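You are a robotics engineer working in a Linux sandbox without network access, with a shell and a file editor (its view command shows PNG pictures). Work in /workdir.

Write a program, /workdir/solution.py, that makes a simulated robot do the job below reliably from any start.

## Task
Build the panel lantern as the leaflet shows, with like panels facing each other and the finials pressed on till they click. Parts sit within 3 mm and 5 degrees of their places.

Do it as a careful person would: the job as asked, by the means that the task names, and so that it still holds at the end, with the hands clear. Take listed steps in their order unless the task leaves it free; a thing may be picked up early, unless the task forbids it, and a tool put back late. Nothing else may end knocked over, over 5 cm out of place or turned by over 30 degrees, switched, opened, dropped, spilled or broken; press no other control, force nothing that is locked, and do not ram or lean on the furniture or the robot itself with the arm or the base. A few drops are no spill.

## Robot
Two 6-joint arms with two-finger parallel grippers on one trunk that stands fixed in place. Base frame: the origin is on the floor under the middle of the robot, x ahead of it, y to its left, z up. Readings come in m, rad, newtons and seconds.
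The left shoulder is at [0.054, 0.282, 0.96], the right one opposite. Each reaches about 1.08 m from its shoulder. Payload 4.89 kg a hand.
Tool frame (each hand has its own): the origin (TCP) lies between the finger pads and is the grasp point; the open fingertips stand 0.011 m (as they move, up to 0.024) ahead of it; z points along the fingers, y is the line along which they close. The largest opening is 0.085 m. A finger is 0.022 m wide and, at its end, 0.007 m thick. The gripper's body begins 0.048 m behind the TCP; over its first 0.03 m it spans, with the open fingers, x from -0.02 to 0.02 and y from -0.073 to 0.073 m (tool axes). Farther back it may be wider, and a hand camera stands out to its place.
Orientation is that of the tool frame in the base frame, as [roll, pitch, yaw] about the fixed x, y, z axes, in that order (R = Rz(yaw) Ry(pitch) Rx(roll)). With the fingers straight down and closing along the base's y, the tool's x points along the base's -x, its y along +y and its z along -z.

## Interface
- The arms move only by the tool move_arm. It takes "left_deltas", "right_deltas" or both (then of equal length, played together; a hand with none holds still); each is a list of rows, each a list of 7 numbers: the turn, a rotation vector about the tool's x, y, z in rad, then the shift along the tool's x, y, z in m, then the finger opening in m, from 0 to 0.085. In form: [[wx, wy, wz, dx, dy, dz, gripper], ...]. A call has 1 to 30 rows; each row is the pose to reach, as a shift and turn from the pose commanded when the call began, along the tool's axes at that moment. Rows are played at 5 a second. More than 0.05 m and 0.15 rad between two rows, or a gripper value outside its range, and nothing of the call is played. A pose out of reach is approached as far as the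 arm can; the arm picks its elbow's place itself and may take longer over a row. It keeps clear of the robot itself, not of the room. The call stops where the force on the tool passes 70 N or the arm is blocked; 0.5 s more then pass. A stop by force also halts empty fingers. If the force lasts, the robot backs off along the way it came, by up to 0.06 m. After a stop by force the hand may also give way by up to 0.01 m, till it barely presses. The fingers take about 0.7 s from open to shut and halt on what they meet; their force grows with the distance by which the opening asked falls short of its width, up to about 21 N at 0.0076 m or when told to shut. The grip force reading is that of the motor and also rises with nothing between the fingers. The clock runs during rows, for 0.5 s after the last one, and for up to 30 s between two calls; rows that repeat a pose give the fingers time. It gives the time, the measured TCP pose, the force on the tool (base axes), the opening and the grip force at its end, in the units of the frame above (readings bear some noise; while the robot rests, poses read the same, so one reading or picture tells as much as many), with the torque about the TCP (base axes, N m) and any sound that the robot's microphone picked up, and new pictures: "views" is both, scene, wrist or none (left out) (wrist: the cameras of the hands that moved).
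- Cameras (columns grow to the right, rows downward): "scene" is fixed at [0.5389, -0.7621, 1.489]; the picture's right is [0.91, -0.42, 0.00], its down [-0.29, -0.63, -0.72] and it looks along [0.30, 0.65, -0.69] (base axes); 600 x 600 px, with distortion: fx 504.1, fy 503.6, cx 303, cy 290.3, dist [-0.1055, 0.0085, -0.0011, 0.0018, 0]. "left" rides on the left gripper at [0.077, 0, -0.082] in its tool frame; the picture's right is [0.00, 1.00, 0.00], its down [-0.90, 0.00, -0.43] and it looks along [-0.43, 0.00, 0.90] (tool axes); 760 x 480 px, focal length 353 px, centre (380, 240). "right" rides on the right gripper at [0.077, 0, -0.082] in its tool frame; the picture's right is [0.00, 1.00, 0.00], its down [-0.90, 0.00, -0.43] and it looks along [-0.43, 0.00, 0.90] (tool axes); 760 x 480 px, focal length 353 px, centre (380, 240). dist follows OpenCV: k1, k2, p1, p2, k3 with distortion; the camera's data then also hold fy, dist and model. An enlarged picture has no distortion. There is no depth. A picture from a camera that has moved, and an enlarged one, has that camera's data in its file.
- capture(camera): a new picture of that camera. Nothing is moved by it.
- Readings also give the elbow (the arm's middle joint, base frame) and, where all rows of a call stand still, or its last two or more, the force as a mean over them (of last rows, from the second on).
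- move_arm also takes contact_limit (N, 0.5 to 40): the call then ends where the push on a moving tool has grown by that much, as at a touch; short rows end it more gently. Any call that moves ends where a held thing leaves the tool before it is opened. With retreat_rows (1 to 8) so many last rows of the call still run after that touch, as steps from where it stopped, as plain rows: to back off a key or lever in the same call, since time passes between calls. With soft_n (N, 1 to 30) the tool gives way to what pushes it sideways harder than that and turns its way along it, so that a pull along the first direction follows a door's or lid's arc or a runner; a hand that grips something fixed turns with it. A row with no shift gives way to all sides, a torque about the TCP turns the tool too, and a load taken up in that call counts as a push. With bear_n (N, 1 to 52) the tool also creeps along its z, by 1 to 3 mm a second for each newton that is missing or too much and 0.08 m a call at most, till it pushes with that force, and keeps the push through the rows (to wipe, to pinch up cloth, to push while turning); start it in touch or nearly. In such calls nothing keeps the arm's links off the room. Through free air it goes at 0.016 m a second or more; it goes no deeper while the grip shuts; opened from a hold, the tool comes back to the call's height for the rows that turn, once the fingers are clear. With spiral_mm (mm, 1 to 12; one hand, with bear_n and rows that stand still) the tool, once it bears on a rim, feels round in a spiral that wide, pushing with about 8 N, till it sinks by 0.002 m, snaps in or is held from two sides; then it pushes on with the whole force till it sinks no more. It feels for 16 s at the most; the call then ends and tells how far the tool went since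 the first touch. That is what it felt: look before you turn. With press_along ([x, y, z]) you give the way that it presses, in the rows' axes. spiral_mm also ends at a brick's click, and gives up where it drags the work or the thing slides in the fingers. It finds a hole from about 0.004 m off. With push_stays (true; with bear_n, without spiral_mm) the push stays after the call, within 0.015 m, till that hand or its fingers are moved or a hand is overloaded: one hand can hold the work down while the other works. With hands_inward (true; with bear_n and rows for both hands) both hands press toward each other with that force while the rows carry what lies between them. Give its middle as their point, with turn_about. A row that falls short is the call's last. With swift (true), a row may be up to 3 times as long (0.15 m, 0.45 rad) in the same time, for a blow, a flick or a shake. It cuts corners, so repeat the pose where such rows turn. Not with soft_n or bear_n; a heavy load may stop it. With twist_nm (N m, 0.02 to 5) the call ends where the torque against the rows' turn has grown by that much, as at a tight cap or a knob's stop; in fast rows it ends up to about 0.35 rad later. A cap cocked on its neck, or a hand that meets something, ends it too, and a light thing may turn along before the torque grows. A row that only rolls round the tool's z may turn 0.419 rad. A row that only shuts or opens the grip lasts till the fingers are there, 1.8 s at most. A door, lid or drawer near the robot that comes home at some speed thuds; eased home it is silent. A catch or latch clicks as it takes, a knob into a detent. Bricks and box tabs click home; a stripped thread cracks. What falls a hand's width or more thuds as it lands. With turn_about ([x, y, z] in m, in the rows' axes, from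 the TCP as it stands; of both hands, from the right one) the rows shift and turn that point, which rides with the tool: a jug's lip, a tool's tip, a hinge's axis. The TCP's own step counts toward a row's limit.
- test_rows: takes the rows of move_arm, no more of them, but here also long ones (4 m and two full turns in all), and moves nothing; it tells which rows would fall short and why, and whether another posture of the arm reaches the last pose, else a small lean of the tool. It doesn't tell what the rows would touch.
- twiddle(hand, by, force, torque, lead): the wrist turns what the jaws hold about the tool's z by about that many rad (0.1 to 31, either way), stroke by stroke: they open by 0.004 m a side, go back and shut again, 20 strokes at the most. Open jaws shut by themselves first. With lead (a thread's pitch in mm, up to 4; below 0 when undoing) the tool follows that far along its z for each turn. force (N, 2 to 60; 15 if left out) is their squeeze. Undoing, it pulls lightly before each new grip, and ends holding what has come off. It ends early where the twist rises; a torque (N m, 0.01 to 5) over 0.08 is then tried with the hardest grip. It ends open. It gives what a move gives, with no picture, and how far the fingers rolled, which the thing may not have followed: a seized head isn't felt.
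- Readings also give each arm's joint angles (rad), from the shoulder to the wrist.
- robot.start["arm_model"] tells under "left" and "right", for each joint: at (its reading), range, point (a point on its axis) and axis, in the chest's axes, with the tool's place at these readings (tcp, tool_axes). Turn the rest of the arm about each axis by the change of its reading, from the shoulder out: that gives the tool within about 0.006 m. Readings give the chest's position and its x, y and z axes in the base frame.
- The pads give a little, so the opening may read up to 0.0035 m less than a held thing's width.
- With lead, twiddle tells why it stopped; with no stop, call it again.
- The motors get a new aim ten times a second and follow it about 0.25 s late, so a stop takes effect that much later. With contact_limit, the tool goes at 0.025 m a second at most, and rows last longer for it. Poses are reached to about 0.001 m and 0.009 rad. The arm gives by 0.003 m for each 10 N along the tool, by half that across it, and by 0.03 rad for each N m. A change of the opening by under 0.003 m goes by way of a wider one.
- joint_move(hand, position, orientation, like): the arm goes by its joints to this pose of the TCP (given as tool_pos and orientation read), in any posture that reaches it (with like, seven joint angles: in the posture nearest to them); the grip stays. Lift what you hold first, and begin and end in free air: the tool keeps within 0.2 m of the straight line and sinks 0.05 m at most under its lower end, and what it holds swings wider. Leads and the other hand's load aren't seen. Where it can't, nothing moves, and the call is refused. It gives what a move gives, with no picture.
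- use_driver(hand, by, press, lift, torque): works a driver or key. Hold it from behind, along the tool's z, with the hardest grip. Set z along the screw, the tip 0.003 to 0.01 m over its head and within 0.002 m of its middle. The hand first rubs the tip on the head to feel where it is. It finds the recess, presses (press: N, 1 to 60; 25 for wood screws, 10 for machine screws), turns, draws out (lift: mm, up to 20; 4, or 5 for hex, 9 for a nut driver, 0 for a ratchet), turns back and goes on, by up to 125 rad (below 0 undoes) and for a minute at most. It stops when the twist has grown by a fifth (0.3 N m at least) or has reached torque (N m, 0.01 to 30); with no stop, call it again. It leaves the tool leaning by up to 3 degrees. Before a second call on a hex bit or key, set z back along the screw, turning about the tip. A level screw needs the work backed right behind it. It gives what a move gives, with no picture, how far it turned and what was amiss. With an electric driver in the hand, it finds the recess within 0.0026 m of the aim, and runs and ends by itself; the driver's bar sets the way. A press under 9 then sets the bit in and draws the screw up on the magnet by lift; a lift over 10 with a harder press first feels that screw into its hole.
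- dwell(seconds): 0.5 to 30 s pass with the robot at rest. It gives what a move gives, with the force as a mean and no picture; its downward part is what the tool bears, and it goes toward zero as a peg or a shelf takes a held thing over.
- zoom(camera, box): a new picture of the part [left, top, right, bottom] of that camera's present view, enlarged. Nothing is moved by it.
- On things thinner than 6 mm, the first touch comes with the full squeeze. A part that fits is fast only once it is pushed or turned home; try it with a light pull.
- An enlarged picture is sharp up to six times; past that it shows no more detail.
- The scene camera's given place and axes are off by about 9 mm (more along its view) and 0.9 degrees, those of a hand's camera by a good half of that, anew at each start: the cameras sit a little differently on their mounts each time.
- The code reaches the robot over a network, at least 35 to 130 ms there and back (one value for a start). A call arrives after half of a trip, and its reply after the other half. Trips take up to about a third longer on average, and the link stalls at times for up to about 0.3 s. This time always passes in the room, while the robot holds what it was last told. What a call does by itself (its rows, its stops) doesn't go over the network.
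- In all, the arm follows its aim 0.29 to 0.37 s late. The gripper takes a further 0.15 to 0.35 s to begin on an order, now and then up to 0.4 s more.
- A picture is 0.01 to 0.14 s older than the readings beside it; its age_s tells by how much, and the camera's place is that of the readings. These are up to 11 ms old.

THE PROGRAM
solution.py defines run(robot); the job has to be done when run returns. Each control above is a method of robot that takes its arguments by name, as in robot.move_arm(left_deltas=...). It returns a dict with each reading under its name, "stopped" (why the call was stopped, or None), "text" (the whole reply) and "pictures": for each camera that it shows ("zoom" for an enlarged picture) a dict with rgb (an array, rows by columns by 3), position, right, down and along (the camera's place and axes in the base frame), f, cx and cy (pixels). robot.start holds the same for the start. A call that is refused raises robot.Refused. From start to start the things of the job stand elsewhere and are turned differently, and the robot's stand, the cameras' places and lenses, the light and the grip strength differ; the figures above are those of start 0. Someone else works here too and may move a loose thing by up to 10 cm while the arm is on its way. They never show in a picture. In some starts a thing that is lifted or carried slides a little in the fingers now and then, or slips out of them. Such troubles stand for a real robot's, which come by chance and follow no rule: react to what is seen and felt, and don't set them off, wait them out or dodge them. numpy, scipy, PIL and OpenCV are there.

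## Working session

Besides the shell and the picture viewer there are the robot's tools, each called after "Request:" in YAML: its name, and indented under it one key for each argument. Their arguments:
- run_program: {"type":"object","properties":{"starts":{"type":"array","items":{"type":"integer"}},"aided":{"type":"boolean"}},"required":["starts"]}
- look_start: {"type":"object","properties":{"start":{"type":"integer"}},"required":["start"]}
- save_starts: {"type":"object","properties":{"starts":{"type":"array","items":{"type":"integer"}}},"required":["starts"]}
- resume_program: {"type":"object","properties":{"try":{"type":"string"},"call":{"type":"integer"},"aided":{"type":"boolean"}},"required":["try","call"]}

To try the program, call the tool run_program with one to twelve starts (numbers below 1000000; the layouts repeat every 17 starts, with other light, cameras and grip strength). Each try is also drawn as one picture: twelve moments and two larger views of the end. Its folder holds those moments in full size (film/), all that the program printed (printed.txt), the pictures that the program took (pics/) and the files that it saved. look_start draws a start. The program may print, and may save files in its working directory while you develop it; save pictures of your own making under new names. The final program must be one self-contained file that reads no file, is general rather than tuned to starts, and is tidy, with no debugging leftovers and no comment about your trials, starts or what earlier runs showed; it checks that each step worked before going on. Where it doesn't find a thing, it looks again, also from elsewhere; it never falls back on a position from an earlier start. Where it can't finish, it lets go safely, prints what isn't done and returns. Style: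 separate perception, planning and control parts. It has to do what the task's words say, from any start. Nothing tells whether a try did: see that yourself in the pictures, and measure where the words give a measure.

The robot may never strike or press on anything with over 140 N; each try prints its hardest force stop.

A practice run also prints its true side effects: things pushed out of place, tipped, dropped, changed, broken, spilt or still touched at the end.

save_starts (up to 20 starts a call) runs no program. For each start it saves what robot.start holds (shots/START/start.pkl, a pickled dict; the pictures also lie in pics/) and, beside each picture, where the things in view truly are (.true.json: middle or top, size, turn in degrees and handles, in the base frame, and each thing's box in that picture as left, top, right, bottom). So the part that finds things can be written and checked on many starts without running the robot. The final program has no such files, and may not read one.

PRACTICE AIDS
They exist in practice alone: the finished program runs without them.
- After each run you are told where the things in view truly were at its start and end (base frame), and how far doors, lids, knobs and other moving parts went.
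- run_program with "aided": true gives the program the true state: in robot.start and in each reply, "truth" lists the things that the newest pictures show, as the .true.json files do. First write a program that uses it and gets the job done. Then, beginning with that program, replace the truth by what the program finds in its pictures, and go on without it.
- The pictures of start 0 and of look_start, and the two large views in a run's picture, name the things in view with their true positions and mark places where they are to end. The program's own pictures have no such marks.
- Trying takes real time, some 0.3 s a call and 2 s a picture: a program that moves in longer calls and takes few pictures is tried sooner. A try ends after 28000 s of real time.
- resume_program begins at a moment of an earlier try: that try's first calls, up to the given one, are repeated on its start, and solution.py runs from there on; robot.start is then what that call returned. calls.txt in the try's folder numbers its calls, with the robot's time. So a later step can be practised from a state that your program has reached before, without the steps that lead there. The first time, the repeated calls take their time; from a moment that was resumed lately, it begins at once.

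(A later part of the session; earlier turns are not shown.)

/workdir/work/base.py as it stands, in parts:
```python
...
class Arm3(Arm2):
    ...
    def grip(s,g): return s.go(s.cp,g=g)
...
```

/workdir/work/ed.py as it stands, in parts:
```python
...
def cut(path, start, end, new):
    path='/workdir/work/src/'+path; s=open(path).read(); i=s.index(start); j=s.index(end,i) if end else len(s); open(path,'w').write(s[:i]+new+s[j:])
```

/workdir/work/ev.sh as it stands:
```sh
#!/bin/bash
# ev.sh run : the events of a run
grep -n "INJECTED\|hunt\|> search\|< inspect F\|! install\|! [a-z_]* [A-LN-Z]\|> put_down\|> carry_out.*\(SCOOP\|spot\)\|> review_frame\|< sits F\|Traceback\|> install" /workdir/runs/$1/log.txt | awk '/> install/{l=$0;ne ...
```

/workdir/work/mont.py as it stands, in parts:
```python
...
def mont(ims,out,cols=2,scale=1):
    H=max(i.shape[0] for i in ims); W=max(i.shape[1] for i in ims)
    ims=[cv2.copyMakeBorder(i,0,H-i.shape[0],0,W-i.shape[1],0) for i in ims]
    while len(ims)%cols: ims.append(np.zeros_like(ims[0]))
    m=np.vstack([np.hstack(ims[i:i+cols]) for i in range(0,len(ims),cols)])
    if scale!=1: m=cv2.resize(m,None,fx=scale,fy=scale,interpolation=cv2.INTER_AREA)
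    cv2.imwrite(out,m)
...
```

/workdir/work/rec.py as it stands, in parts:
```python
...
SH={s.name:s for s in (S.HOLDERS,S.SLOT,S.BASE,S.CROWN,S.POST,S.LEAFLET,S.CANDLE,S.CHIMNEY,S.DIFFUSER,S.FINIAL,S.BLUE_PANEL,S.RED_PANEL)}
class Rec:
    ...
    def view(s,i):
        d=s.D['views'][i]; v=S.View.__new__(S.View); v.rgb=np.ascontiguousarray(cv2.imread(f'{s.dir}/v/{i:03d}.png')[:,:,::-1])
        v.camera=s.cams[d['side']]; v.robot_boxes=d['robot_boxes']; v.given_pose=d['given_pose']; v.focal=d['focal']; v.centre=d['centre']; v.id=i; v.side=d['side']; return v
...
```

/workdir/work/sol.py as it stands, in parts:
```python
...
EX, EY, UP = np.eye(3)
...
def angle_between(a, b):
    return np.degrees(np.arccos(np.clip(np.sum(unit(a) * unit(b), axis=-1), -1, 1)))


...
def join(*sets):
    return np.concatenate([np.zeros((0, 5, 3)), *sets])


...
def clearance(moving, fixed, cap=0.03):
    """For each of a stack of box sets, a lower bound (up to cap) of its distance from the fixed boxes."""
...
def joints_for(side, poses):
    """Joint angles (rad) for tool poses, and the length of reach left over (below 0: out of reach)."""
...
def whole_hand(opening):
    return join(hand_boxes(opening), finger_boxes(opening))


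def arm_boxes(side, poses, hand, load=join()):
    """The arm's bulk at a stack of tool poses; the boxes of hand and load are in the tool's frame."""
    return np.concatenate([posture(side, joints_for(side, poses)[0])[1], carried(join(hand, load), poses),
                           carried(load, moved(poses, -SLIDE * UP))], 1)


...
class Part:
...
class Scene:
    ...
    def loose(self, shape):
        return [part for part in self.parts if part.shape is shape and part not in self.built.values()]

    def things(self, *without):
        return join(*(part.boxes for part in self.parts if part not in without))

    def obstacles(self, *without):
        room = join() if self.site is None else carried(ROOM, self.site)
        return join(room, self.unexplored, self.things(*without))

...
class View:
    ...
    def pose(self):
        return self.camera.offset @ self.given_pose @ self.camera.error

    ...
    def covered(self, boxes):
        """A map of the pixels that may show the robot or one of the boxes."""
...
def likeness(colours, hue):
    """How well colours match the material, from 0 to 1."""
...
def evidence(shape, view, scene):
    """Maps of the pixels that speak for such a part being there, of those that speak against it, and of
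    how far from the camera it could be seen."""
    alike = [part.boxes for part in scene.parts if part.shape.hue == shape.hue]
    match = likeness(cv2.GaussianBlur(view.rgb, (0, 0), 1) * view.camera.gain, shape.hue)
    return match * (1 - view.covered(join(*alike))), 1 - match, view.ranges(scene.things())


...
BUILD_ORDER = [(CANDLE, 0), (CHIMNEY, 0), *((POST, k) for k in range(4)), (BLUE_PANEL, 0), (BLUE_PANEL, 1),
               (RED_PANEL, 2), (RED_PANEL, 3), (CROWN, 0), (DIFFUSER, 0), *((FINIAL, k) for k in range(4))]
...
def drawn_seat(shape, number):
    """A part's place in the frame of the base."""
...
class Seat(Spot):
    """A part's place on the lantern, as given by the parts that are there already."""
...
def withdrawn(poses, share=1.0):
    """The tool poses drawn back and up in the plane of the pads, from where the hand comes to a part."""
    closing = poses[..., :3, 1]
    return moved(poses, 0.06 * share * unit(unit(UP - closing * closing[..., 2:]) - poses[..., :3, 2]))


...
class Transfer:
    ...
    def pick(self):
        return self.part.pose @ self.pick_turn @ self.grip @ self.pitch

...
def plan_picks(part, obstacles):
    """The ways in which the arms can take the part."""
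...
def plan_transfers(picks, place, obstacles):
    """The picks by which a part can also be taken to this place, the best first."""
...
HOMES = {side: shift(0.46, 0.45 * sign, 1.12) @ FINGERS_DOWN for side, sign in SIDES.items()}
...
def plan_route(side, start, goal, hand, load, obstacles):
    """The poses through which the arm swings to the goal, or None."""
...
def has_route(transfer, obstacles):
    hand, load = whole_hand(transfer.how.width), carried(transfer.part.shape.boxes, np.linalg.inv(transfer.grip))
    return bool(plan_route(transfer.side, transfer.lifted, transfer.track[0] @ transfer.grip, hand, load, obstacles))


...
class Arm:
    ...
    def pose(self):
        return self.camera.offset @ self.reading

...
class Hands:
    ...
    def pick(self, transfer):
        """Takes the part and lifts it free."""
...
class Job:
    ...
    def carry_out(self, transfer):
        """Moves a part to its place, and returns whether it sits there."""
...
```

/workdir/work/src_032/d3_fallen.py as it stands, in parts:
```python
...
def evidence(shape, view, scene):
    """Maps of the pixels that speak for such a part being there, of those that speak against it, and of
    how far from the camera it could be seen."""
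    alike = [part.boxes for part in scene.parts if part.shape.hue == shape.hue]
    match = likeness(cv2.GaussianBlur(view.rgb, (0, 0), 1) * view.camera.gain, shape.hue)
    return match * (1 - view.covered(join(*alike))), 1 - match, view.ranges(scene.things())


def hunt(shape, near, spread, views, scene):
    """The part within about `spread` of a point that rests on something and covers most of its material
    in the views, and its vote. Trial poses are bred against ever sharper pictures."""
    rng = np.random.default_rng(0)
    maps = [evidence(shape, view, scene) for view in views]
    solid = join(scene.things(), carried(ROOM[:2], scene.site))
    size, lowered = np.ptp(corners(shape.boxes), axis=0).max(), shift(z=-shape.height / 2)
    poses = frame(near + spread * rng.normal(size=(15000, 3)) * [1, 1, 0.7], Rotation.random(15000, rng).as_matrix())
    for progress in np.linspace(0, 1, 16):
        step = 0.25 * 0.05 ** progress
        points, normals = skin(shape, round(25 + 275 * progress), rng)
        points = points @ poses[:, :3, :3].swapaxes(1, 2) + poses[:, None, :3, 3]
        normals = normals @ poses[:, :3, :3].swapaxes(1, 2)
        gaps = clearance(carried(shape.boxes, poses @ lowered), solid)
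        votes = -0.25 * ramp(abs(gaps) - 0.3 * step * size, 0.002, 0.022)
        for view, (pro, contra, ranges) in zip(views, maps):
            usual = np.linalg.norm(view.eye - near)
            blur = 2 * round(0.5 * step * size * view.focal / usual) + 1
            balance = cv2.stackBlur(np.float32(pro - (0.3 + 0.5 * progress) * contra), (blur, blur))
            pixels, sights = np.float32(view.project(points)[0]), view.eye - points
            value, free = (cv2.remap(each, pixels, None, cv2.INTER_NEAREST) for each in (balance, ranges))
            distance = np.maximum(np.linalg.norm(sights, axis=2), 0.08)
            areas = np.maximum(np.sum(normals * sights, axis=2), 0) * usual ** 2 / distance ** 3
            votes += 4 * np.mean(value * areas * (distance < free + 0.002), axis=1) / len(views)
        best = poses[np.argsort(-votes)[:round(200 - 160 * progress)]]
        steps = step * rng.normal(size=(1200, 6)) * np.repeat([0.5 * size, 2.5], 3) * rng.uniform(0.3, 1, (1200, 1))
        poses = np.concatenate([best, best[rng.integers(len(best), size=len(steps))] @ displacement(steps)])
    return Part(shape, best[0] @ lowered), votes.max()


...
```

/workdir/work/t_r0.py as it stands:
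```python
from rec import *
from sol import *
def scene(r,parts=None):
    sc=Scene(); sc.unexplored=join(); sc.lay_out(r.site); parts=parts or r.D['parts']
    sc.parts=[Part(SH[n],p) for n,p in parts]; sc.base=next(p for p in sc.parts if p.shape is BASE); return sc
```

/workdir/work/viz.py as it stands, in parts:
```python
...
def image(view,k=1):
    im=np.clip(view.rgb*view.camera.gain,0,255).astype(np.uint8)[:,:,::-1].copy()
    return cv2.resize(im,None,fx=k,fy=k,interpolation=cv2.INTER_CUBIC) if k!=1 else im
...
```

```bash
cd /workdir/work; for s in 303 300 308; do echo == $s; W=150 ./ev.sh 033_start$s 1 200 | tail -22; done
```

```text
== 303
694: 827.9 > review_frame
706: 838.9 > install post 3
728: 858.1 ! install ('there is no way to the post')
729: 858.1 > review_frame
741: 869.6 > install post 3
763: 891.3 ! install ('there is no way to the post')
764: 891.3 > review_frame
776: 902.2 > install post 3
798: 922.8 ! install ('there is no way to the post')
799: 922.8 > review_frame
811: 935.6 > install post 3
833: 953.7 ! install ('there is no way to the post')
834: 953.7 > review_frame
846: 963.5 > install post 3
868: 984.5 ! install ('there is no way to the post')
869: 984.5 > review_frame
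881: 995.3 > install post 3
903:1011.7 ! install ('there is no way to the post')
904:1011.7 > review_frame
916:1020.7 > install post 3
938:1041.0 ! install ('there is no way to the post')
939:1041.0 > review_frame
== 300
379: 427.8 > review_frame
391: 437.4 > install post 3
396: 437.4 ! install ('the post cannot be taken straight to its place')
397: 437.4 > review_frame
409: 443.5 > install post 3
414: 443.5 ! install ('the post cannot be taken straight to its place')
415: 443.5 > review_frame
427: 450.7 > install post 3
432: 450.7 ! install ('the post cannot be taken straight to its place')
433: 450.7 > review_frame
445: 457.6 > install post 3
450: 457.6 ! install ('the post cannot be taken straight to its place')
451: 457.6 > review_frame
463: 464.4 > install post 3
468: 464.4 ! install ('the post cannot be taken straight to its place')
469: 464.4 > review_frame
481: 471.0 > install post 3
486: 471.0 ! install ('the post cannot be taken straight to its place')
487: 471.0 > review_frame
499: 478.0 > install post 3
504: 478.0 ! install ('the post cannot be taken straight to its place')
505: 478.0 > review_frame
== 308
901: 870.7 ! install ('the crown slipped out of the fingers')
902: 870.7 > review_frame
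1165:1127.1 > install finial 2
1201:1177.4 < inspect False
1202:1177.4 > search finial 2
1216:1194.5 ! install ('the finial slipped out of the fingers')
1275:1252.2 > install finial 3
1289:1259.7 ! install ('the finial cannot be taken straight to its place')
1290:1259.7 > install finial 3
1303:1267.3 ! install ('the finial cannot be taken straight to its place')
1304:1267.3 > install finial 3
1317:1274.5 ! install ('the finial cannot be taken straight to its place')
1318:1274.5 > install finial 3
1331:1281.9 ! install ('the finial cannot be taken straight to its place')
1332:1281.9 > install finial 3
1345:1288.9 ! install ('the finial cannot be taken straight to its place')
1346:1288.9 > install finial 3
1359:1296.4 ! install ('the finial cannot be taken straight to its place')
1360:1296.4 > install finial 3
1373:1303.1 ! install ('the finial cannot be taken straight to its place')
1374:1303.1 > install finial 3
1387:1310.5 ! install ('the finial cannot be taken straight to its place')
```

```bash
cd /workdir/work; cat > ev.sh <<'E'
#!/bin/bash
# ev.sh run [from] [n]: the events of a run
grep -n "INJECTED\|hunt\|> search\|< inspect F\|! install\|! [a-z_]* [A-LN-Z]\|> put_down\|> drag\|> set_aside\|> carry_out.*\(SCOOP\|spot\| t[1-9][0-9]* [lr]\)\|< sits F\|Traceback\|> install" /workdir/runs/$1/log.txt | awk '/> install/{l=$0;next} {if(l)print l; l=""; print}' | tail -n +${2:-5} | sed "s/  */ /g; s/\[ /[/g; s/TRUE-fit/T/; s/Mishap//; s/\. / /g; s/\.\]/]/g; s/cannot be taken straight to its place/no straight/" | cut -c1-${W:-135} | head -${3:-60}
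E
W=150 ./ev.sh 033_start303 1 22; sed -n '706,728p' ../runs/033_start303/log.txt | sed 's/  */ /g' | cut -c1-200
```

```text
55: 40.0 > search diffuser 1
56: 40.0 > search chimney 1
57: 40.0 > search candle 1
58: 40.0 > search finial 4
274: 268.5 > install post 2
288: 288.5 INJECTED drop of post row 16 of 20
304: 307.5 < inspect False
305: 307.5 > search post 2
311: 317.0 hunt 0 post@[58 -363 53] t15 [37, 38] vote 0.00 T [0.7 304.9 10.1] t0
317: 332.8 hunt 1 post@[-97 51 33] t62 [39, 40] vote 0.07 T [39.2 -31 -22.5] t90
323: 351.5 hunt 2 post@[-204 -257 51] t157 [41, 42] vote 0.00 T [146 277.1 -39.9] t90
330: 366.8 hunt 3 post@[82 106 136] t86 [43, 44] vote 0.00 T [-23.1 -49.6 -73.2] t0
336: 382.8 hunt 4 post@[310 23 109] t47 [45, 46] vote 0.00 T [-252 33.7 -45.7] t0
342: 397.1 hunt 5 post@[-25 -720 14] t58 [47, 48] vote 0.13 T [83.1 661.5 49.4] t0
348: 411.2 hunt 6 post@[109 -728 2] t67 [49, 50] vote 0.11 T [-50.4 669.4 61.1] t0
354: 423.9 hunt 7 post@[-276 716 -34] t51 [51, 52] vote 0.00 T [321.3 -416.3 93.4] t0
360: 438.7 hunt 8 post@[-178 722 43] t166 [53, 54] vote 0.00 T [223.3 -422.5 15.9] t0
362: 438.7 ! install ('the post slipped out of the fingers')
374: 450.9 > install post 2
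473: 548.4 > put_down post@[-57 -58 107] t0 left t40 c0.4 (0, 0)
512: 583.7 ! install ('the post does not go in')
624: 698.5 > install post 3
 838.9 > install post 3
 838.9 > carry_out post@[-58. 32. 8.] t90 left t60 c3.8 (0, 0)
 838.9 > pick post@[-58. 32. 8.] t90 left t60 c3.8 (0, 0)
 842.4 #324 l 1 rows [-79.6 -73.9 327. ] e [ 0.5 -0.8 -0.5] 0.11 F [ 0.3 -0.5 0.5] w26.7 sl45 
 842.4 > park right
 842.4 < park False
 842.4 ! pick Mishap('there is no way to the post')
 845.5 #325 l 8 rows [-100.8 -81.1 383.4] e [-0.1 0.7 0.2] 0.14 F [-0.1 0.6 0.1] w26.7 sl29 
 845.5 > inspect post@[-58. 32. 8.] t90
 849.9 #326 l 15 rows [-47.6 88.8 151.6] e [-0.1 -0.1 -0.7] 0.05 F [-0.8 -0.4 -0.5] w26.7 sl101 
 851.8 #327 l 1 rows [-47.6 88.8 151.7] e [-0. -0.1 -0.3] 0.04 F [ 0.2 0.4 -0.6] w85.2 sl101 
 851.8 view 98 l f627 eye [ 2.5 53.7 252.3]
 858.1 #329 l 23 rows [-48.2 89.9 152.1] e [ 0.4 0.4 -0. ] 0.17 F [-0.4 -0.1 0.4] w85.2 sl102 
 858.1 view 99 l f985 eye [-125.3 127.6 232.8]
 858.1 fit 283 post [98, 99] 0.69/385 mid [-58.1 32.3 8.2] d0 [-0.1 0.2 0.5] dR [-0.1 0.7 -0. ] tilt90.1 TRUE-fit [0.5 0.4 2.7] t90
 858.1 fit 284 post [98, 99] 0.70/385 mid [-58.1 32.3 8.3] d0 [-0.1 0.2 0.5] dR [-0.1 0.8 -0. ] tilt90.1 TRUE-fit [0.5 0.4 2.7] t90
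 858.1 fit 285 post [98, 99] 0.69/385 mid [-58.1 32.3 8.3] d0 [-0.1 0.3 -7.4] dR [-0.1 0.8 -0. ] tilt90.2 TRUE-fit [0.5 0.4 2.7] t90
 858.1 fit 286 post [98, 99] 0.54/380 mid [-60.9 33.3 18.7] d0 [-2.6 1.2 -4.6] dR [-0.4 -6.6 0.2] tilt90.4 TRUE-fit [ 3.3 -0.5 -7.7] t90
 858.1 fit 287 post [98, 99] 0.42/385 mid [-52.4 32. 27.4] d0 [ 5.7 -0.1 -3. ] dR [-1. -5.4 0.2] tilt91.1 TRUE-fit [ -5.1 0.8 -16.4] t90
 858.1 fit 288 post [98, 99] 0.40/386 mid [-51.6 32.5 33. ] d0 [ 6.1 0.5 -6.3] dR [-0.4 -4.2 -0.2] tilt90.4 TRUE-fit [ -6. 0.2 -22. ] t90
 858.1 < inspect True
 858.1 ! carry_out Mishap('there is no way to the post')
 858.1 ! install Mishap('there is no way to the post')
```

View /workdir/runs/033_start303/film.png

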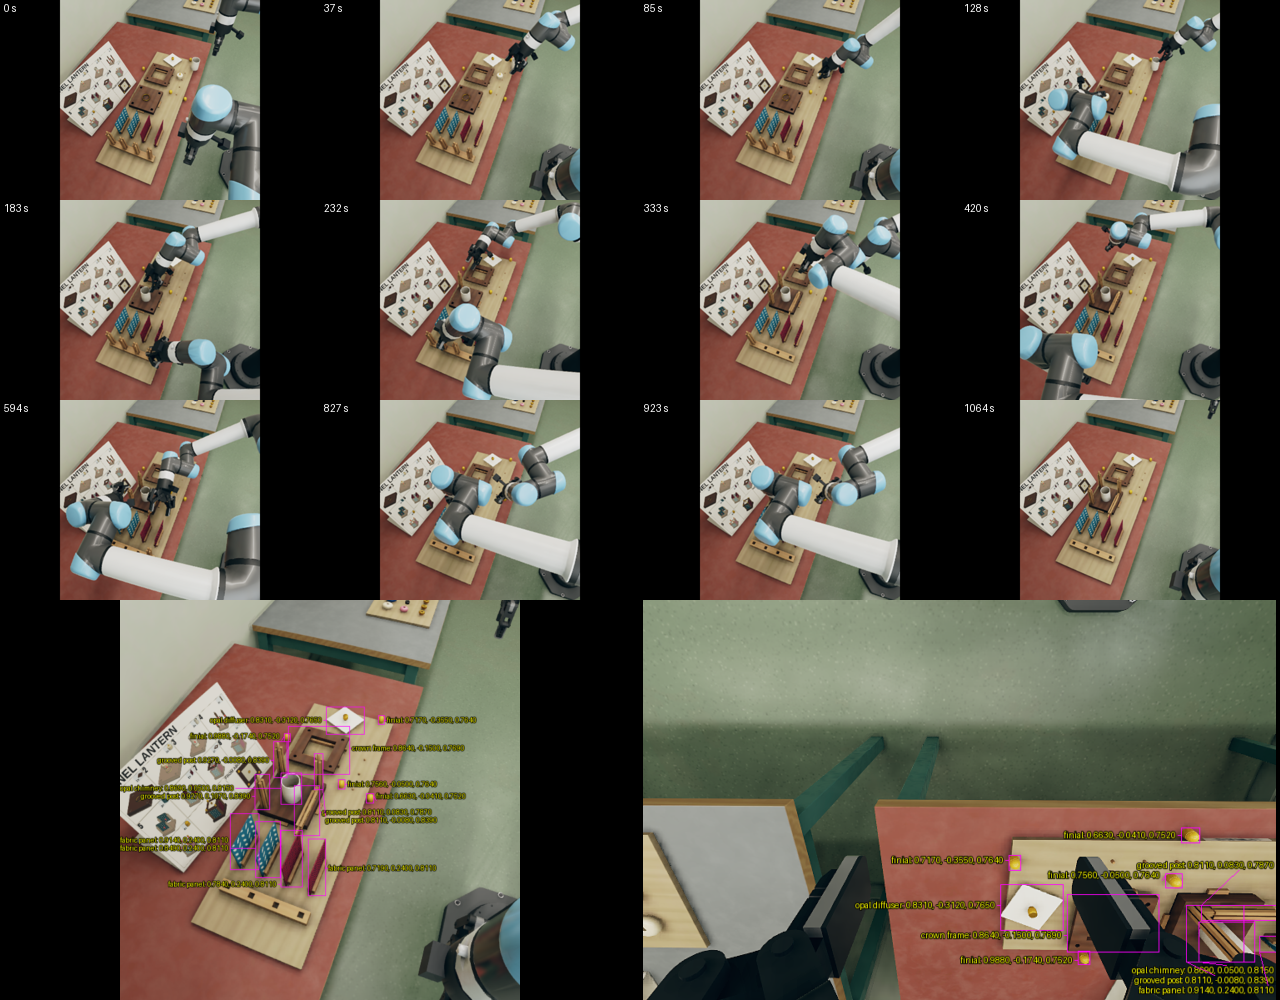

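```bash
cd /workdir/work; cat rec.py t_hunt.py mont.py | cut -c1-260; python3 - <<'E'
from mont import mont
import cv2
ims=[cv2.imread('../runs/033_start303/v/%03d.png'%k) for k in (37,38,39,40)]
mont(ims,'m.png',2,0.8)
E
sed -n '/^def likeness/,/^def /p' src/d*.py; sed -n '288,306p' ../runs/033_start303/log.txt | sed 's/  */ /g' | cut -c1-170
```

```text
import pickle,cv2,numpy as np,glob
import sol as S, viz
from mont import mont
np.set_printoptions(precision=1,suppress=True,linewidth=200)
SH={s.name:s for s in (S.HOLDERS,S.SLOT,S.BASE,S.CROWN,S.POST,S.LEAFLET,S.CANDLE,S.CHIMNEY,S.DIFFUSER,S.FINIAL,S.BLUE_PANEL,S.RED_PANEL)}
class Rec:
    def __init__(s,name):
        s.name=name; s.dir='/workdir/runs/'+name; s.D=pickle.load(open(s.dir+'/dev.pkl','rb')); s.cams={}
        for k,(g,e,o) in s.D['cams'].items():
            c=S.Camera(); c.gain,c.error,c.offset=g,e,o; s.cams[k]=c
        s.fits=s.D['fits']; s.site=s.D['site']
    def view(s,i):
        d=s.D['views'][i]; v=S.View.__new__(S.View); v.rgb=np.ascontiguousarray(cv2.imread(f'{s.dir}/v/{i:03d}.png')[:,:,::-1])
        v.camera=s.cams[d['side']]; v.robot_boxes=d['robot_boxes']; v.given_pose=d['given_pose']; v.focal=d['focal']; v.centre=d['centre']; v.id=i; v.side=d['side']; return v
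    def args(s,k):
        f=s.fits[k]; return SH[f['shape']],f['guess'],[s.view(i) for i in f['views']],f['obstacles'].astype(float),f['metres'],f['degrees'],f['pivot']
    def truth(s,k,pose=None):
        f=s.fits[k]; p=S.Part(SH[f['shape']],f['pose'] if pose is None else pose)
        T=[t for i in f['views'] for t in s.D['truth'][i] if f['shape'].split()[-1] in t['name']]
        if not T: return None,None
        t=min(T,key=lambda t:np.linalg.norm(t['centre']-p.middle)); return (t['centre']-p.middle)*1000,t
    def show(s,k,pose=None,full=True,size=420):
        sh,g,views,ob,*_=s.args(k); pose=s.fits[k]['pose'] if pose is None else pose; ims=[]
        for v in views:
            if full:
                im=viz.image(v); viz.support(im,v,sh,pose,ob)
            else: im=viz.panel(v,[S.Part(sh,pose)],ob,size)
            cv2.putText(im,f'{s.name} f{k} v{v.id}',(5,15),0,0.5,(0,0,255),1); ims.append(im)
        return ims
def runs(pat): return [Rec(d.split('/')[-1]) for d in sorted(glob.glob('/workdir/runs/'+pat)) if glob.glob(d+'/dev.pkl')]
from t_r0 import *
import time,sys
def test(r,k,show=False):
    h=r.D['hunts'][k]; shape=SH[h['shape']]; sc=scene(r,h['parts']); ids=h['views']; V=[r.view(i) for i in ids]
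    t0=time.time(); p,v=hunt(shape,h['near'],h['spread'],V,sc); t1=time.time(); f=settle(p,V,sc); q=Part(shape,f.pose)
    T=[t for i in ids for t in r.D['truth'][i] if shape.name.split()[-1] in t['name']] or [dict(centre=np.zeros(3),tilt=-1)]; t=min(T,key=lambda t:np.linalg.norm(t['centre']-q.middle))
    print(r.name,k,shape.name,len(V),'vote %.2f'%v,((t['centre']-p.middle)*1000).round(),'t%.0f'%angle_between(p.pose[:3,2],UP),'| fit %.2f'%f.score,(t['centre']-q.middle)*1000,'t%.0f'%angle_between(q.pose[:3,2],UP),'true',t['tilt'],'%.1fs %.1fs'%(t1-t0,time.t
    ims=[]
    for w in V if show else []:
        im=viz.image(w); viz.drawboxes(im,w,p.boxes,col=(255,0,255)); viz.support(im,w,shape,f.pose,sc.things()); ims.append(cv2.resize(im,None,fx=.5,fy=.5,interpolation=cv2.INTER_AREA))
    return ims
if __name__=='__main__':
    r=Rec(sys.argv[1]); ks=[int(a.strip('+')) for a in sys.argv[2:]] or range(len(r.D['hunts'])); ims=[]
    for k in ks: ims+=test(r,k,'%d+'%k in sys.argv)
    if ims: mont(ims,'m.png',5)
import sys,pickle,cv2,numpy as np
def mont(ims,out,cols=2,scale=1):
    H=max(i.shape[0] for i in ims); W=max(i.shape[1] for i in ims)
    ims=[cv2.copyMakeBorder(i,0,H-i.shape[0],0,W-i.shape[1],0) for i in ims]
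    while len(ims)%cols: ims.append(np.zeros_like(ims[0]))
    m=np.vstack([np.hstack(ims[i:i+cols]) for i in range(0,len(ims),cols)])
    if scale!=1: m=cv2.resize(m,None,fx=scale,fy=scale,interpolation=cv2.INTER_AREA)
    cv2.imwrite(out,m)
if __name__=='__main__':
    log=pickle.load(open(sys.argv[1]+'/log.pkl','rb'))
    if len(sys.argv)==2:
        for i,l in enumerate(log): print(i,l[0],end='; ')
    else:
        ims=[]
        for i in map(int,sys.argv[2:]):
            im=log[i][2]['rgb'][:,:,::-1].copy(); cv2.putText(im,f'{i} {log[i][0]}',(5,20),0,0.6,(0,0,255),2); ims.append(im)
        mont(ims,'work/m.png')
def likeness(colours, hue):
    """How well colours match the material, from 0 to 1."""
    greener, bluer, bright = tints(colours)
    if hue == WHITE:
        return ramp(bluer, -0.19, -0.11) * ramp(abs(greener - 0.04), 0.2, 0.12) * ramp(bright, 60, 100)
    if hue == GOLD:
        return ramp(bluer, -0.5, -0.8) * ramp(greener, -0.55, -0.4)
    if hue == BLUE:
        return ramp(greener, 0.2, 0.5)
    if hue == RED:
        return ramp(greener, -0.3, -0.6) * ramp(bluer, 0.05, 0.25)
    if hue == BROWN:
        return ramp(greener, -0.1, -0.17) * ramp(greener - bluer, 0.05, 0.13) * ramp(bluer, -0.85, -0.7)
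    if hue == DARK:
        return ramp(greener, -0.1, -0.17) * ramp(abs(greener - bluer + 0.02), 0.17, 0.09) * ramp(bluer, -0.12, -0.18)
    return ramp(abs(greener + 0.03), 0.16, 0.09) * ramp(abs(bluer + 0.28), 0.18, 0.11)


@dataclass
class Trace:
    """Edge points of a shape in pictures, each with the picture's edges across it."""
    slopes: np.ndarray  # pixels across the edge for each unit of the six pose parameters
    offsets: np.ndarray  # where the picture's edges lie, in pixels
    strengths: np.ndarray  # how well each of them suits, from 0 to 1
    blur: np.ndarray  # pixels within which a well fitted edge lies
    outer: np.ndarray

    def support(self, steps, widths):
        """The support of each edge point by each of its picture edges, after steps of the pose."""
        miss = (steps @ self.slopes.T)[..., None] - self.offsets
        return self.strengths * np.exp(-0.5 * (miss / widths[:, None]) ** 2)


def trace(shape, pose, view, obstacles, pivot, sigma, share, peaks=6):
 288.5 INJECTED drop of post row 16 of 20
 294.6 #118 l 19 rows [-63.9 -59.1 170.7] e [ 0.8 -0.8 20.3] 0.26 F [0.1 0.4 0.3] w0.2 sl128 the held thing left the tool; the commanded pose is now the measured one
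 294.6 ! insert Mishap('the post slipped out of the fingers')
 296.1 #119 l 1 rows [-63.9 -59.1 170.7] e [0. 0. 0.] 0.00 F [ 0.4 0.7 -0.2] w36.0 sl128 
 298.6 #120 l 8 rows [-77.4 -58.2 228.9] e [-0.5 0.8 -0.4] 0.11 F [-0.4 0.1 -0.3] w36.0 sl123 
 298.6 > inspect post@[-58. -58. 61.] t0
 302.8 #121 r 15 rows [ -36.7 -183.8 150.8] e [-0.3 -0.2 0.2] 0.18 F [ 0.8 -0.2 -0.6] w85.2 sl99 
 302.8 view 35 r f925 eye [ -84.8 -229.2 246.9]
 307.5 #123 r 17 rows [-211. -162.7 215.5] e [-0.9 -0.3 0.1] 0.29 F [ 0.2 -0.4 -0.4] w85.2 sl151 
 307.5 view 36 r f1192 eye [-274.7 -144.5 312.1]
 307.5 fit 175 post [35, 36] 0.32/372 mid [-57.2 -56.4 61.4] d0 [3.2 2.2 0.5] dR [ 0.2 -1.6 -1.5] tilt1.6 TRUE-fit [ -0.4 76.1 -50.5] t90
 307.5 fit 176 post [35, 36] 0.31/371 mid [-56.9 -55.5 60.5] d0 [ 3.3 0.4 -0.4] dR [-1.6 -1.5 -3. ] tilt2.2 TRUE-fit [ -0.7 75.3 -49.5] t90
 307.5 fit 177 post [35, 36] 0.34/317 mid [-61.7 -55.7 69.6] d0 [1.2 6.7 0.9] dR [ 3.1 -3.2 -6.1] tilt4.5 TRUE-fit [ 4.1 75.5 -58.6] t90
 307.5 fit 178 post [35, 36] 0.29/325 mid [-63. -56.2 76.8] d0 [-0. 3.6 0. ] dR [ 1.1 -3.4 -0.9] tilt3.6 TRUE-fit [ 5.4 75.9 -65.8] t90
 307.5 fit 179 post [35, 36] 0.32/386 mid [-63.4 -56.1 84.6] d0 [-0.1 4.2 -0.1] dR [ 1.4 -3.7 -0.1] tilt3.9 TRUE-fit [ 5.8 75.9 -73.7] t90
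 307.5 fit 180 post [35, 36] 0.25/319 mid [-64. -60.4 93.5] d0 [-0.7 0. 0.8] dR [ 1.5 -3.7 -1.2] tilt4.0 TRUE-fit [ 6.4 80.1 -82.5] t90
 307.5 < inspect False
 307.5 > search post 2
 313.4 #125 r 16 rows [ -49.4 -189.2 154.8] e [-0.3 0.1 -0.5] 0.24 F [ 0.3 -0.1 -0.6] w85.2 sl110 
```

View /workdir/work/m.png

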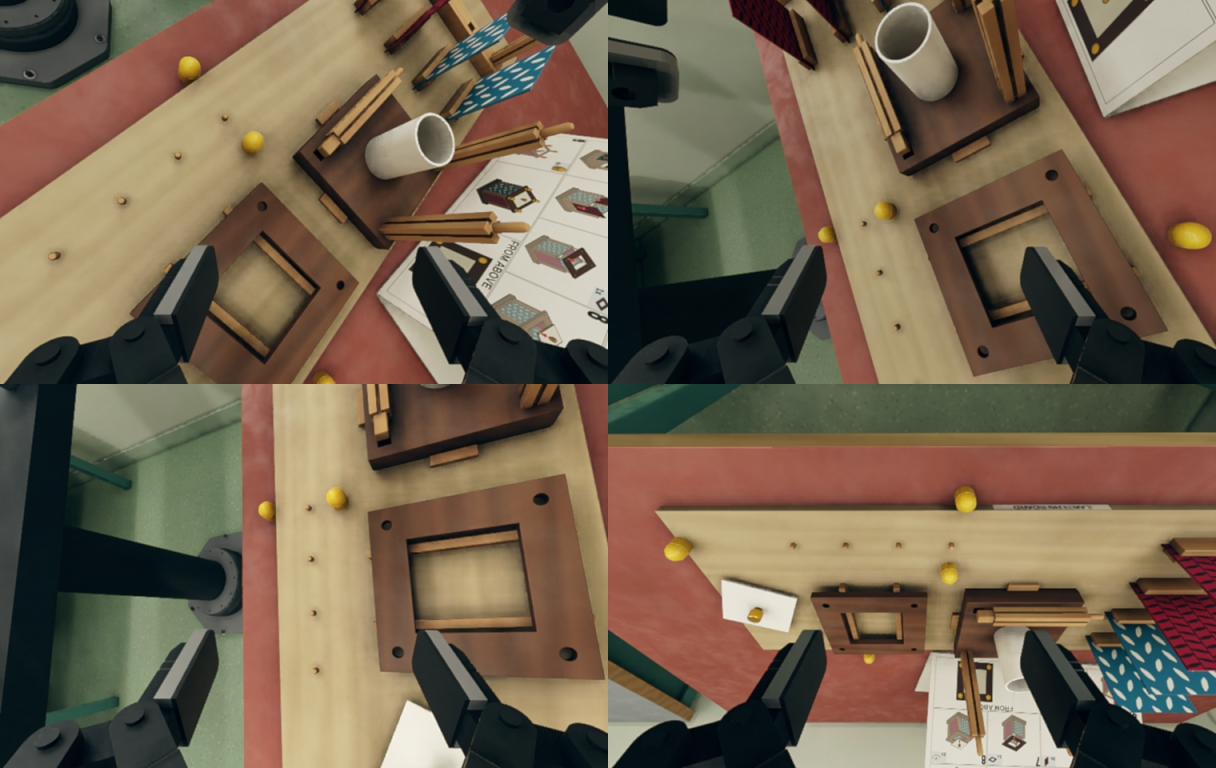

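```bash
cd /workdir/work; cat > t_ev.py <<'E'
from t_r0 import *
import sys
r=Rec(sys.argv[1]); ims=[]
for k in map(int,sys.argv[2:]):
    h=r.D['hunts'][k]; shape=SH[h['shape']]; sc=scene(r,h['parts'])
    for i in h['views']:
        v=r.view(i); pro,con,rg=evidence(shape,v,sc); im=viz.image(v)
        ims+=[im,np.uint8(np.dstack([np.clip(rg,0,1)*255,pro*255,(1-con)*255]))]
mont(ims,'m.png',4,0.42)
E
python3 t_ev.py 033_start303 0 1; sed -n '/^def tints/,/^def /p' src/d*.py
```

```text
def tints(colours):
    """Log ratios of green to red and of blue to green, and the brightness."""
    red, green, blue = np.moveaxis(colours + 4, -1, 0)
    return np.log(green / red), np.log(blue / green), colours.max(-1)


def likeness(colours, hue):
```

View /workdir/work/m.png

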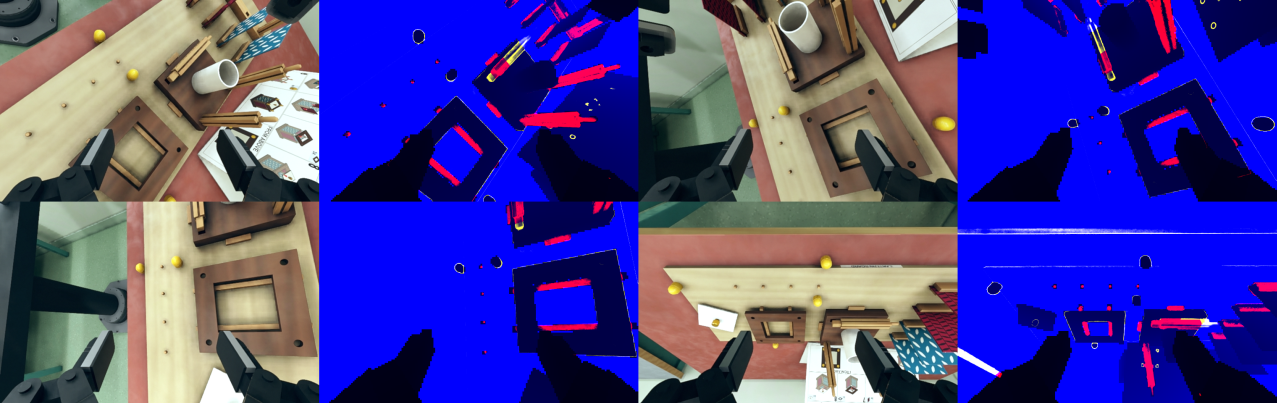

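```bash
cd /workdir/work; sed -n '1,/^def tints/p' src/d1_views.py | sed -n '/^class View/,$p'; sed -n '/^def first_hits/,/^def hidden/p' src/a_geometry.py
```

```text
class View:
    """A picture, with the boxes of the robot that may have been in front of things."""

    def __init__(self, picture, camera, robot_boxes):
        self.rgb, self.camera, self.robot_boxes = np.ascontiguousarray(picture['rgb'], np.uint8), camera, robot_boxes
        axes = np.column_stack([picture[name] for name in ('right', 'down', 'along')])
        self.given_pose = frame(picture['position'], Rotation.from_matrix(axes).as_matrix())
        self.focal, self.centre = picture['f'], np.array([picture['cx'], picture['cy']]) - 0.5

    @property
    def pose(self):
        return self.camera.offset @ self.given_pose @ self.camera.error

    @property
    def eye(self):
        return self.pose[:3, 3]

    def project(self, points, border=2):
        """Pixels, depths and whether the points are in the picture."""
        local = apply(np.linalg.inv(self.pose), points)
        pixels = self.centre + self.focal * local[..., :2] / np.maximum(local[..., 2:], 1e-3)
        inside = ((pixels > border) & (pixels < np.array(self.rgb.shape[1::-1]) - 1 - border)).all(-1)
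        return pixels, local[..., 2], inside & (local[..., 2] > 0.02)

    def light(self, pixels):
        """Balanced linear light at a 2-d array of pixels. Blurred edges keep their place in it."""
        table = (np.arange(256)[:, None, None] * self.camera.gain) ** GAMMA
        return cv2.remap(cv2.LUT(self.rgb, table.astype(np.float32)), pixels.astype(np.float32), None,
                         cv2.INTER_LINEAR, borderMode=cv2.BORDER_REPLICATE)

    def colours(self, pixels):
        return self.light(pixels) ** (1 / GAMMA)

    def covered(self, boxes):
        """A map of the pixels that may show the robot or one of the boxes."""
        mask = np.zeros(self.rgb.shape[:2], np.uint8)
        ends = corners(join(boxes, self.robot_boxes)).reshape(-1, 8, 1, 3)
        ahead = self.project(ends)[1][..., None] - NEAR
        cuts = np.clip(ahead / (ahead - ahead.swapaxes(1, 2) + 1e-12), 0, 1)
        outlines, depths, _ = self.project((ends + cuts * (ends.swapaxes(1, 2) - ends)).reshape(-1, 64, 3))
        for outline, in_front in zip(outlines, depths > 0.99 * NEAR):
            if in_front.any():
                cv2.fillConvexPoly(mask, cv2.convexHull(outline[in_front].astype(np.int32)), 1)
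        return cv2.dilate(mask, np.ones((5, 5)))

    def ranges(self, boxes, cell=4):
        """A map of how far the view is free of the robot and the boxes."""
        height, width = self.rgb.shape[:2]
        pixels = np.stack(np.meshgrid(np.arange(0, width, cell), np.arange(0, height, cell)), -1) + (cell - 1) / 2
        rays = unit(np.insert(pixels - self.centre, 2, self.focal, axis=2)) @ self.pose[:3, :3].T
        eye, boxes = self.eye, join(boxes, self.robot_boxes)
        coarse = np.float32([np.minimum(first_hits(eye, row, boxes), 2) for row in rays])
        return cv2.resize(coarse, (width, height), interpolation=cv2.INTER_NEAREST)

    def uncovered(self, points, boxes):
        """The points' pixels, and whether these are in the picture and show none of the boxes."""
        pixels, _, inside = self.project(points)
        mask = cv2.remap(self.covered(boxes), pixels.astype(np.float32), None, cv2.INTER_NEAREST)
        return pixels, inside & (mask == 0)


def tints(colours):
def first_hits(eye, rays, boxes):
    """How far each unit ray goes from the eye till it meets a box, the very closest ones aside."""
    origin = np.einsum('nij,nj->ni', boxes[:, :3], eye - boxes[:, 3])[..., None]
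    speed = boxes[:, :3] @ rays.T
    speed[abs(speed) < 1e-9] = 1e-9
    middle, half = -origin / speed, boxes[:, 4, :, None] / abs(speed)
    enter, leave = (middle - half).max(1), (middle + half).min(1)
    return np.where((enter > 0.02) & (enter + 0.0005 < leave), enter, np.inf).min(0, initial=np.inf)


def hidden(eye, points, boxes):
```

```bash
cd /workdir/work; python3 - <<'E'
from ed import *
cut('d3_fallen.py',"    alike = [part.boxes","\n\ndef hunt","""    alike = join(*(part.boxes for part in scene.parts if part.shape.hue == shape.hue))
    ranges, to_alike = view.ranges(scene.things()), view.ranges(alike)
    screened = (cv2.dilate(ranges, np.ones((9, 9))) + 0.003 < to_alike) & (to_alike < 1)
    match = likeness(cv2.GaussianBlur(view.rgb, (0, 0), 1) * view.camera.gain, shape.hue)
    return match * (screened | (view.covered(alike) == 0)), 1 - match, ranges
""")
E
python3 build.py; sed -n '/^def evidence/,/^def hunt/p' src/d3_fallen.py; python3 t_hunt.py 033_start303 0 1 2 3
cat > t_way.py <<'E'
from t_r0 import *
import sys,sol
def mk(name):
    r=Rec(name); sc=scene(r); 
    for p in sc.parts:
        for (sh,k) in BUILD_ORDER:
            if sh is p.shape and (sh,k) not in sc.built and np.linalg.norm(p.middle-Part(sh,sc.base.pose@drawn_seat(sh,k)).middle)<0.005: sc.built[sh,k]=p; break
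    j=Job.__new__(Job); j.scene=sc; j.failures=[]; j.drags=0
    return r,sc,j
def d(t): return '%s %s t%.0f c%.1f %s tcp %s z %s lift %.0f'%(t.part.shape.name,t.side,angle_between(t.grip[:3,2],-UP),t.cost,t.style,((t.pick[:3,3]-SITE[0])*1000).round(),np.round(t.pick[:3,2],2).tolist(),t.lift*1000)
SITE=[0]
if __name__=='__main__':
    r,sc,j=mk(sys.argv[1]); SITE[0]=sc.site[:3,3]
    step=next(s for s in BUILD_ORDER if s not in sc.built); seat=Seat(sc,*step)
    for p in sc.loose(step[0]):
        p.astray=True; ob=sc.obstacles(p); picks=plan_picks(p,ob); print(p.shape.name,((p.middle-SITE[0])*1000).round(),'tilt %.0f'%angle_between(p.pose[:3,2],UP),len(picks),'picks')
        for t in plan_transfers(picks,seat,ob)[:8]:
            hand=whole_hand(t.how.opening); w=withdrawn(t.pick)
            print(d(t),'route on',has_route(t,ob),'route to',plan_route(t.side,HOMES[t.side],w,hand,join(),sc.obstacles()) is not None,'gap %.1f'%(1000*clearance(arm_boxes(t.side,w[None],hand),sc.obstacles())[0]),'slack %.0f'%(1000*joints_for(t.side,w)[1]))
E
python3 t_way.py 033_start303
```

```text
def evidence(shape, view, scene):
    """Maps of the pixels that speak for such a part being there, of those that speak against it, and of
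    how far from the camera it could be seen."""
    alike = join(*(part.boxes for part in scene.parts if part.shape.hue == shape.hue))
    ranges, to_alike = view.ranges(scene.things()), view.ranges(alike)
    screened = (cv2.dilate(ranges, np.ones((9, 9))) + 0.003 < to_alike) & (to_alike < 1)
    match = likeness(cv2.GaussianBlur(view.rgb, (0, 0), 1) * view.camera.gain, shape.hue)
    return match * (screened | (view.covered(alike) == 0)), 1 - match, ranges


def hunt(shape, near, spread, views, scene):
033_start303 0 post 2 vote 0.14 [ 0.  1. -3.] t94 | fit 0.61 [-0.1 -1.8  2.4] t90 true 90 9.2s 1.7s
033_start303 1 post 2 vote 0.24 [0. 0. 2.] t88 | fit 0.71 [ 0.3 -1.1  1.8] t90 true 90 10.6s 1.5s
033_start303 2 post 2 vote 0.00 [143.  56.  -6.] t117 | fit 0.00 [143.1  55.6  -6.3] t117 true 90 9.7s 0.0s
033_start303 3 post 2 vote 0.24 [-0. 19.  4.] t89 | fit 0.65 [-0.6 17.3  3. ] t89 true 90 10.3s 1.6s
post [-58.  32.   8.] tilt 90 28 picks
post left t80 c3.6 (0, 0) tcp [-58.  66.  27.] z [0.02, -0.17, -0.98] lift 168 route on True route to True gap 30.0 slack 128
post left t60 c3.8 (0, 0) tcp [-58.  63.  29.] z [0.02, -0.5, -0.87] lift 168 route on True route to True gap 28.3 slack 156
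post left t75 c3.9 (0, 0) tcp [-58.  38.  32.] z [0.02, -0.26, -0.97] lift 168 route on True route to True gap 19.1 slack 126
post left t75 c3.9 (0, 0) tcp [-58.  83.  27.] z [0.02, -0.26, -0.97] lift 168 route on True route to True gap 24.2 slack 141
post left t75 c4.0 (0, 0) tcp [-58.  58.  32.] z [0.02, -0.26, -0.97] lift 168 route on True route to True gap 27.6 slack 132
post left t75 c4.2 (0, 0) tcp [-58.  83.  32.] z [0.02, -0.26, -0.97] lift 168 route on True route to True gap 25.6 slack 140
post left t60 c4.5 (0, 0) tcp [-58.  43.  29.] z [0.02, -0.5, -0.87] lift 168 route on True route to True gap 23.0 slack 151
post left t60 c4.7 (0, 0) tcp [-58.  23.  29.] z [0.02, -0.5, -0.87] lift 168 route on True route to True gap 11.1 slack 146
```

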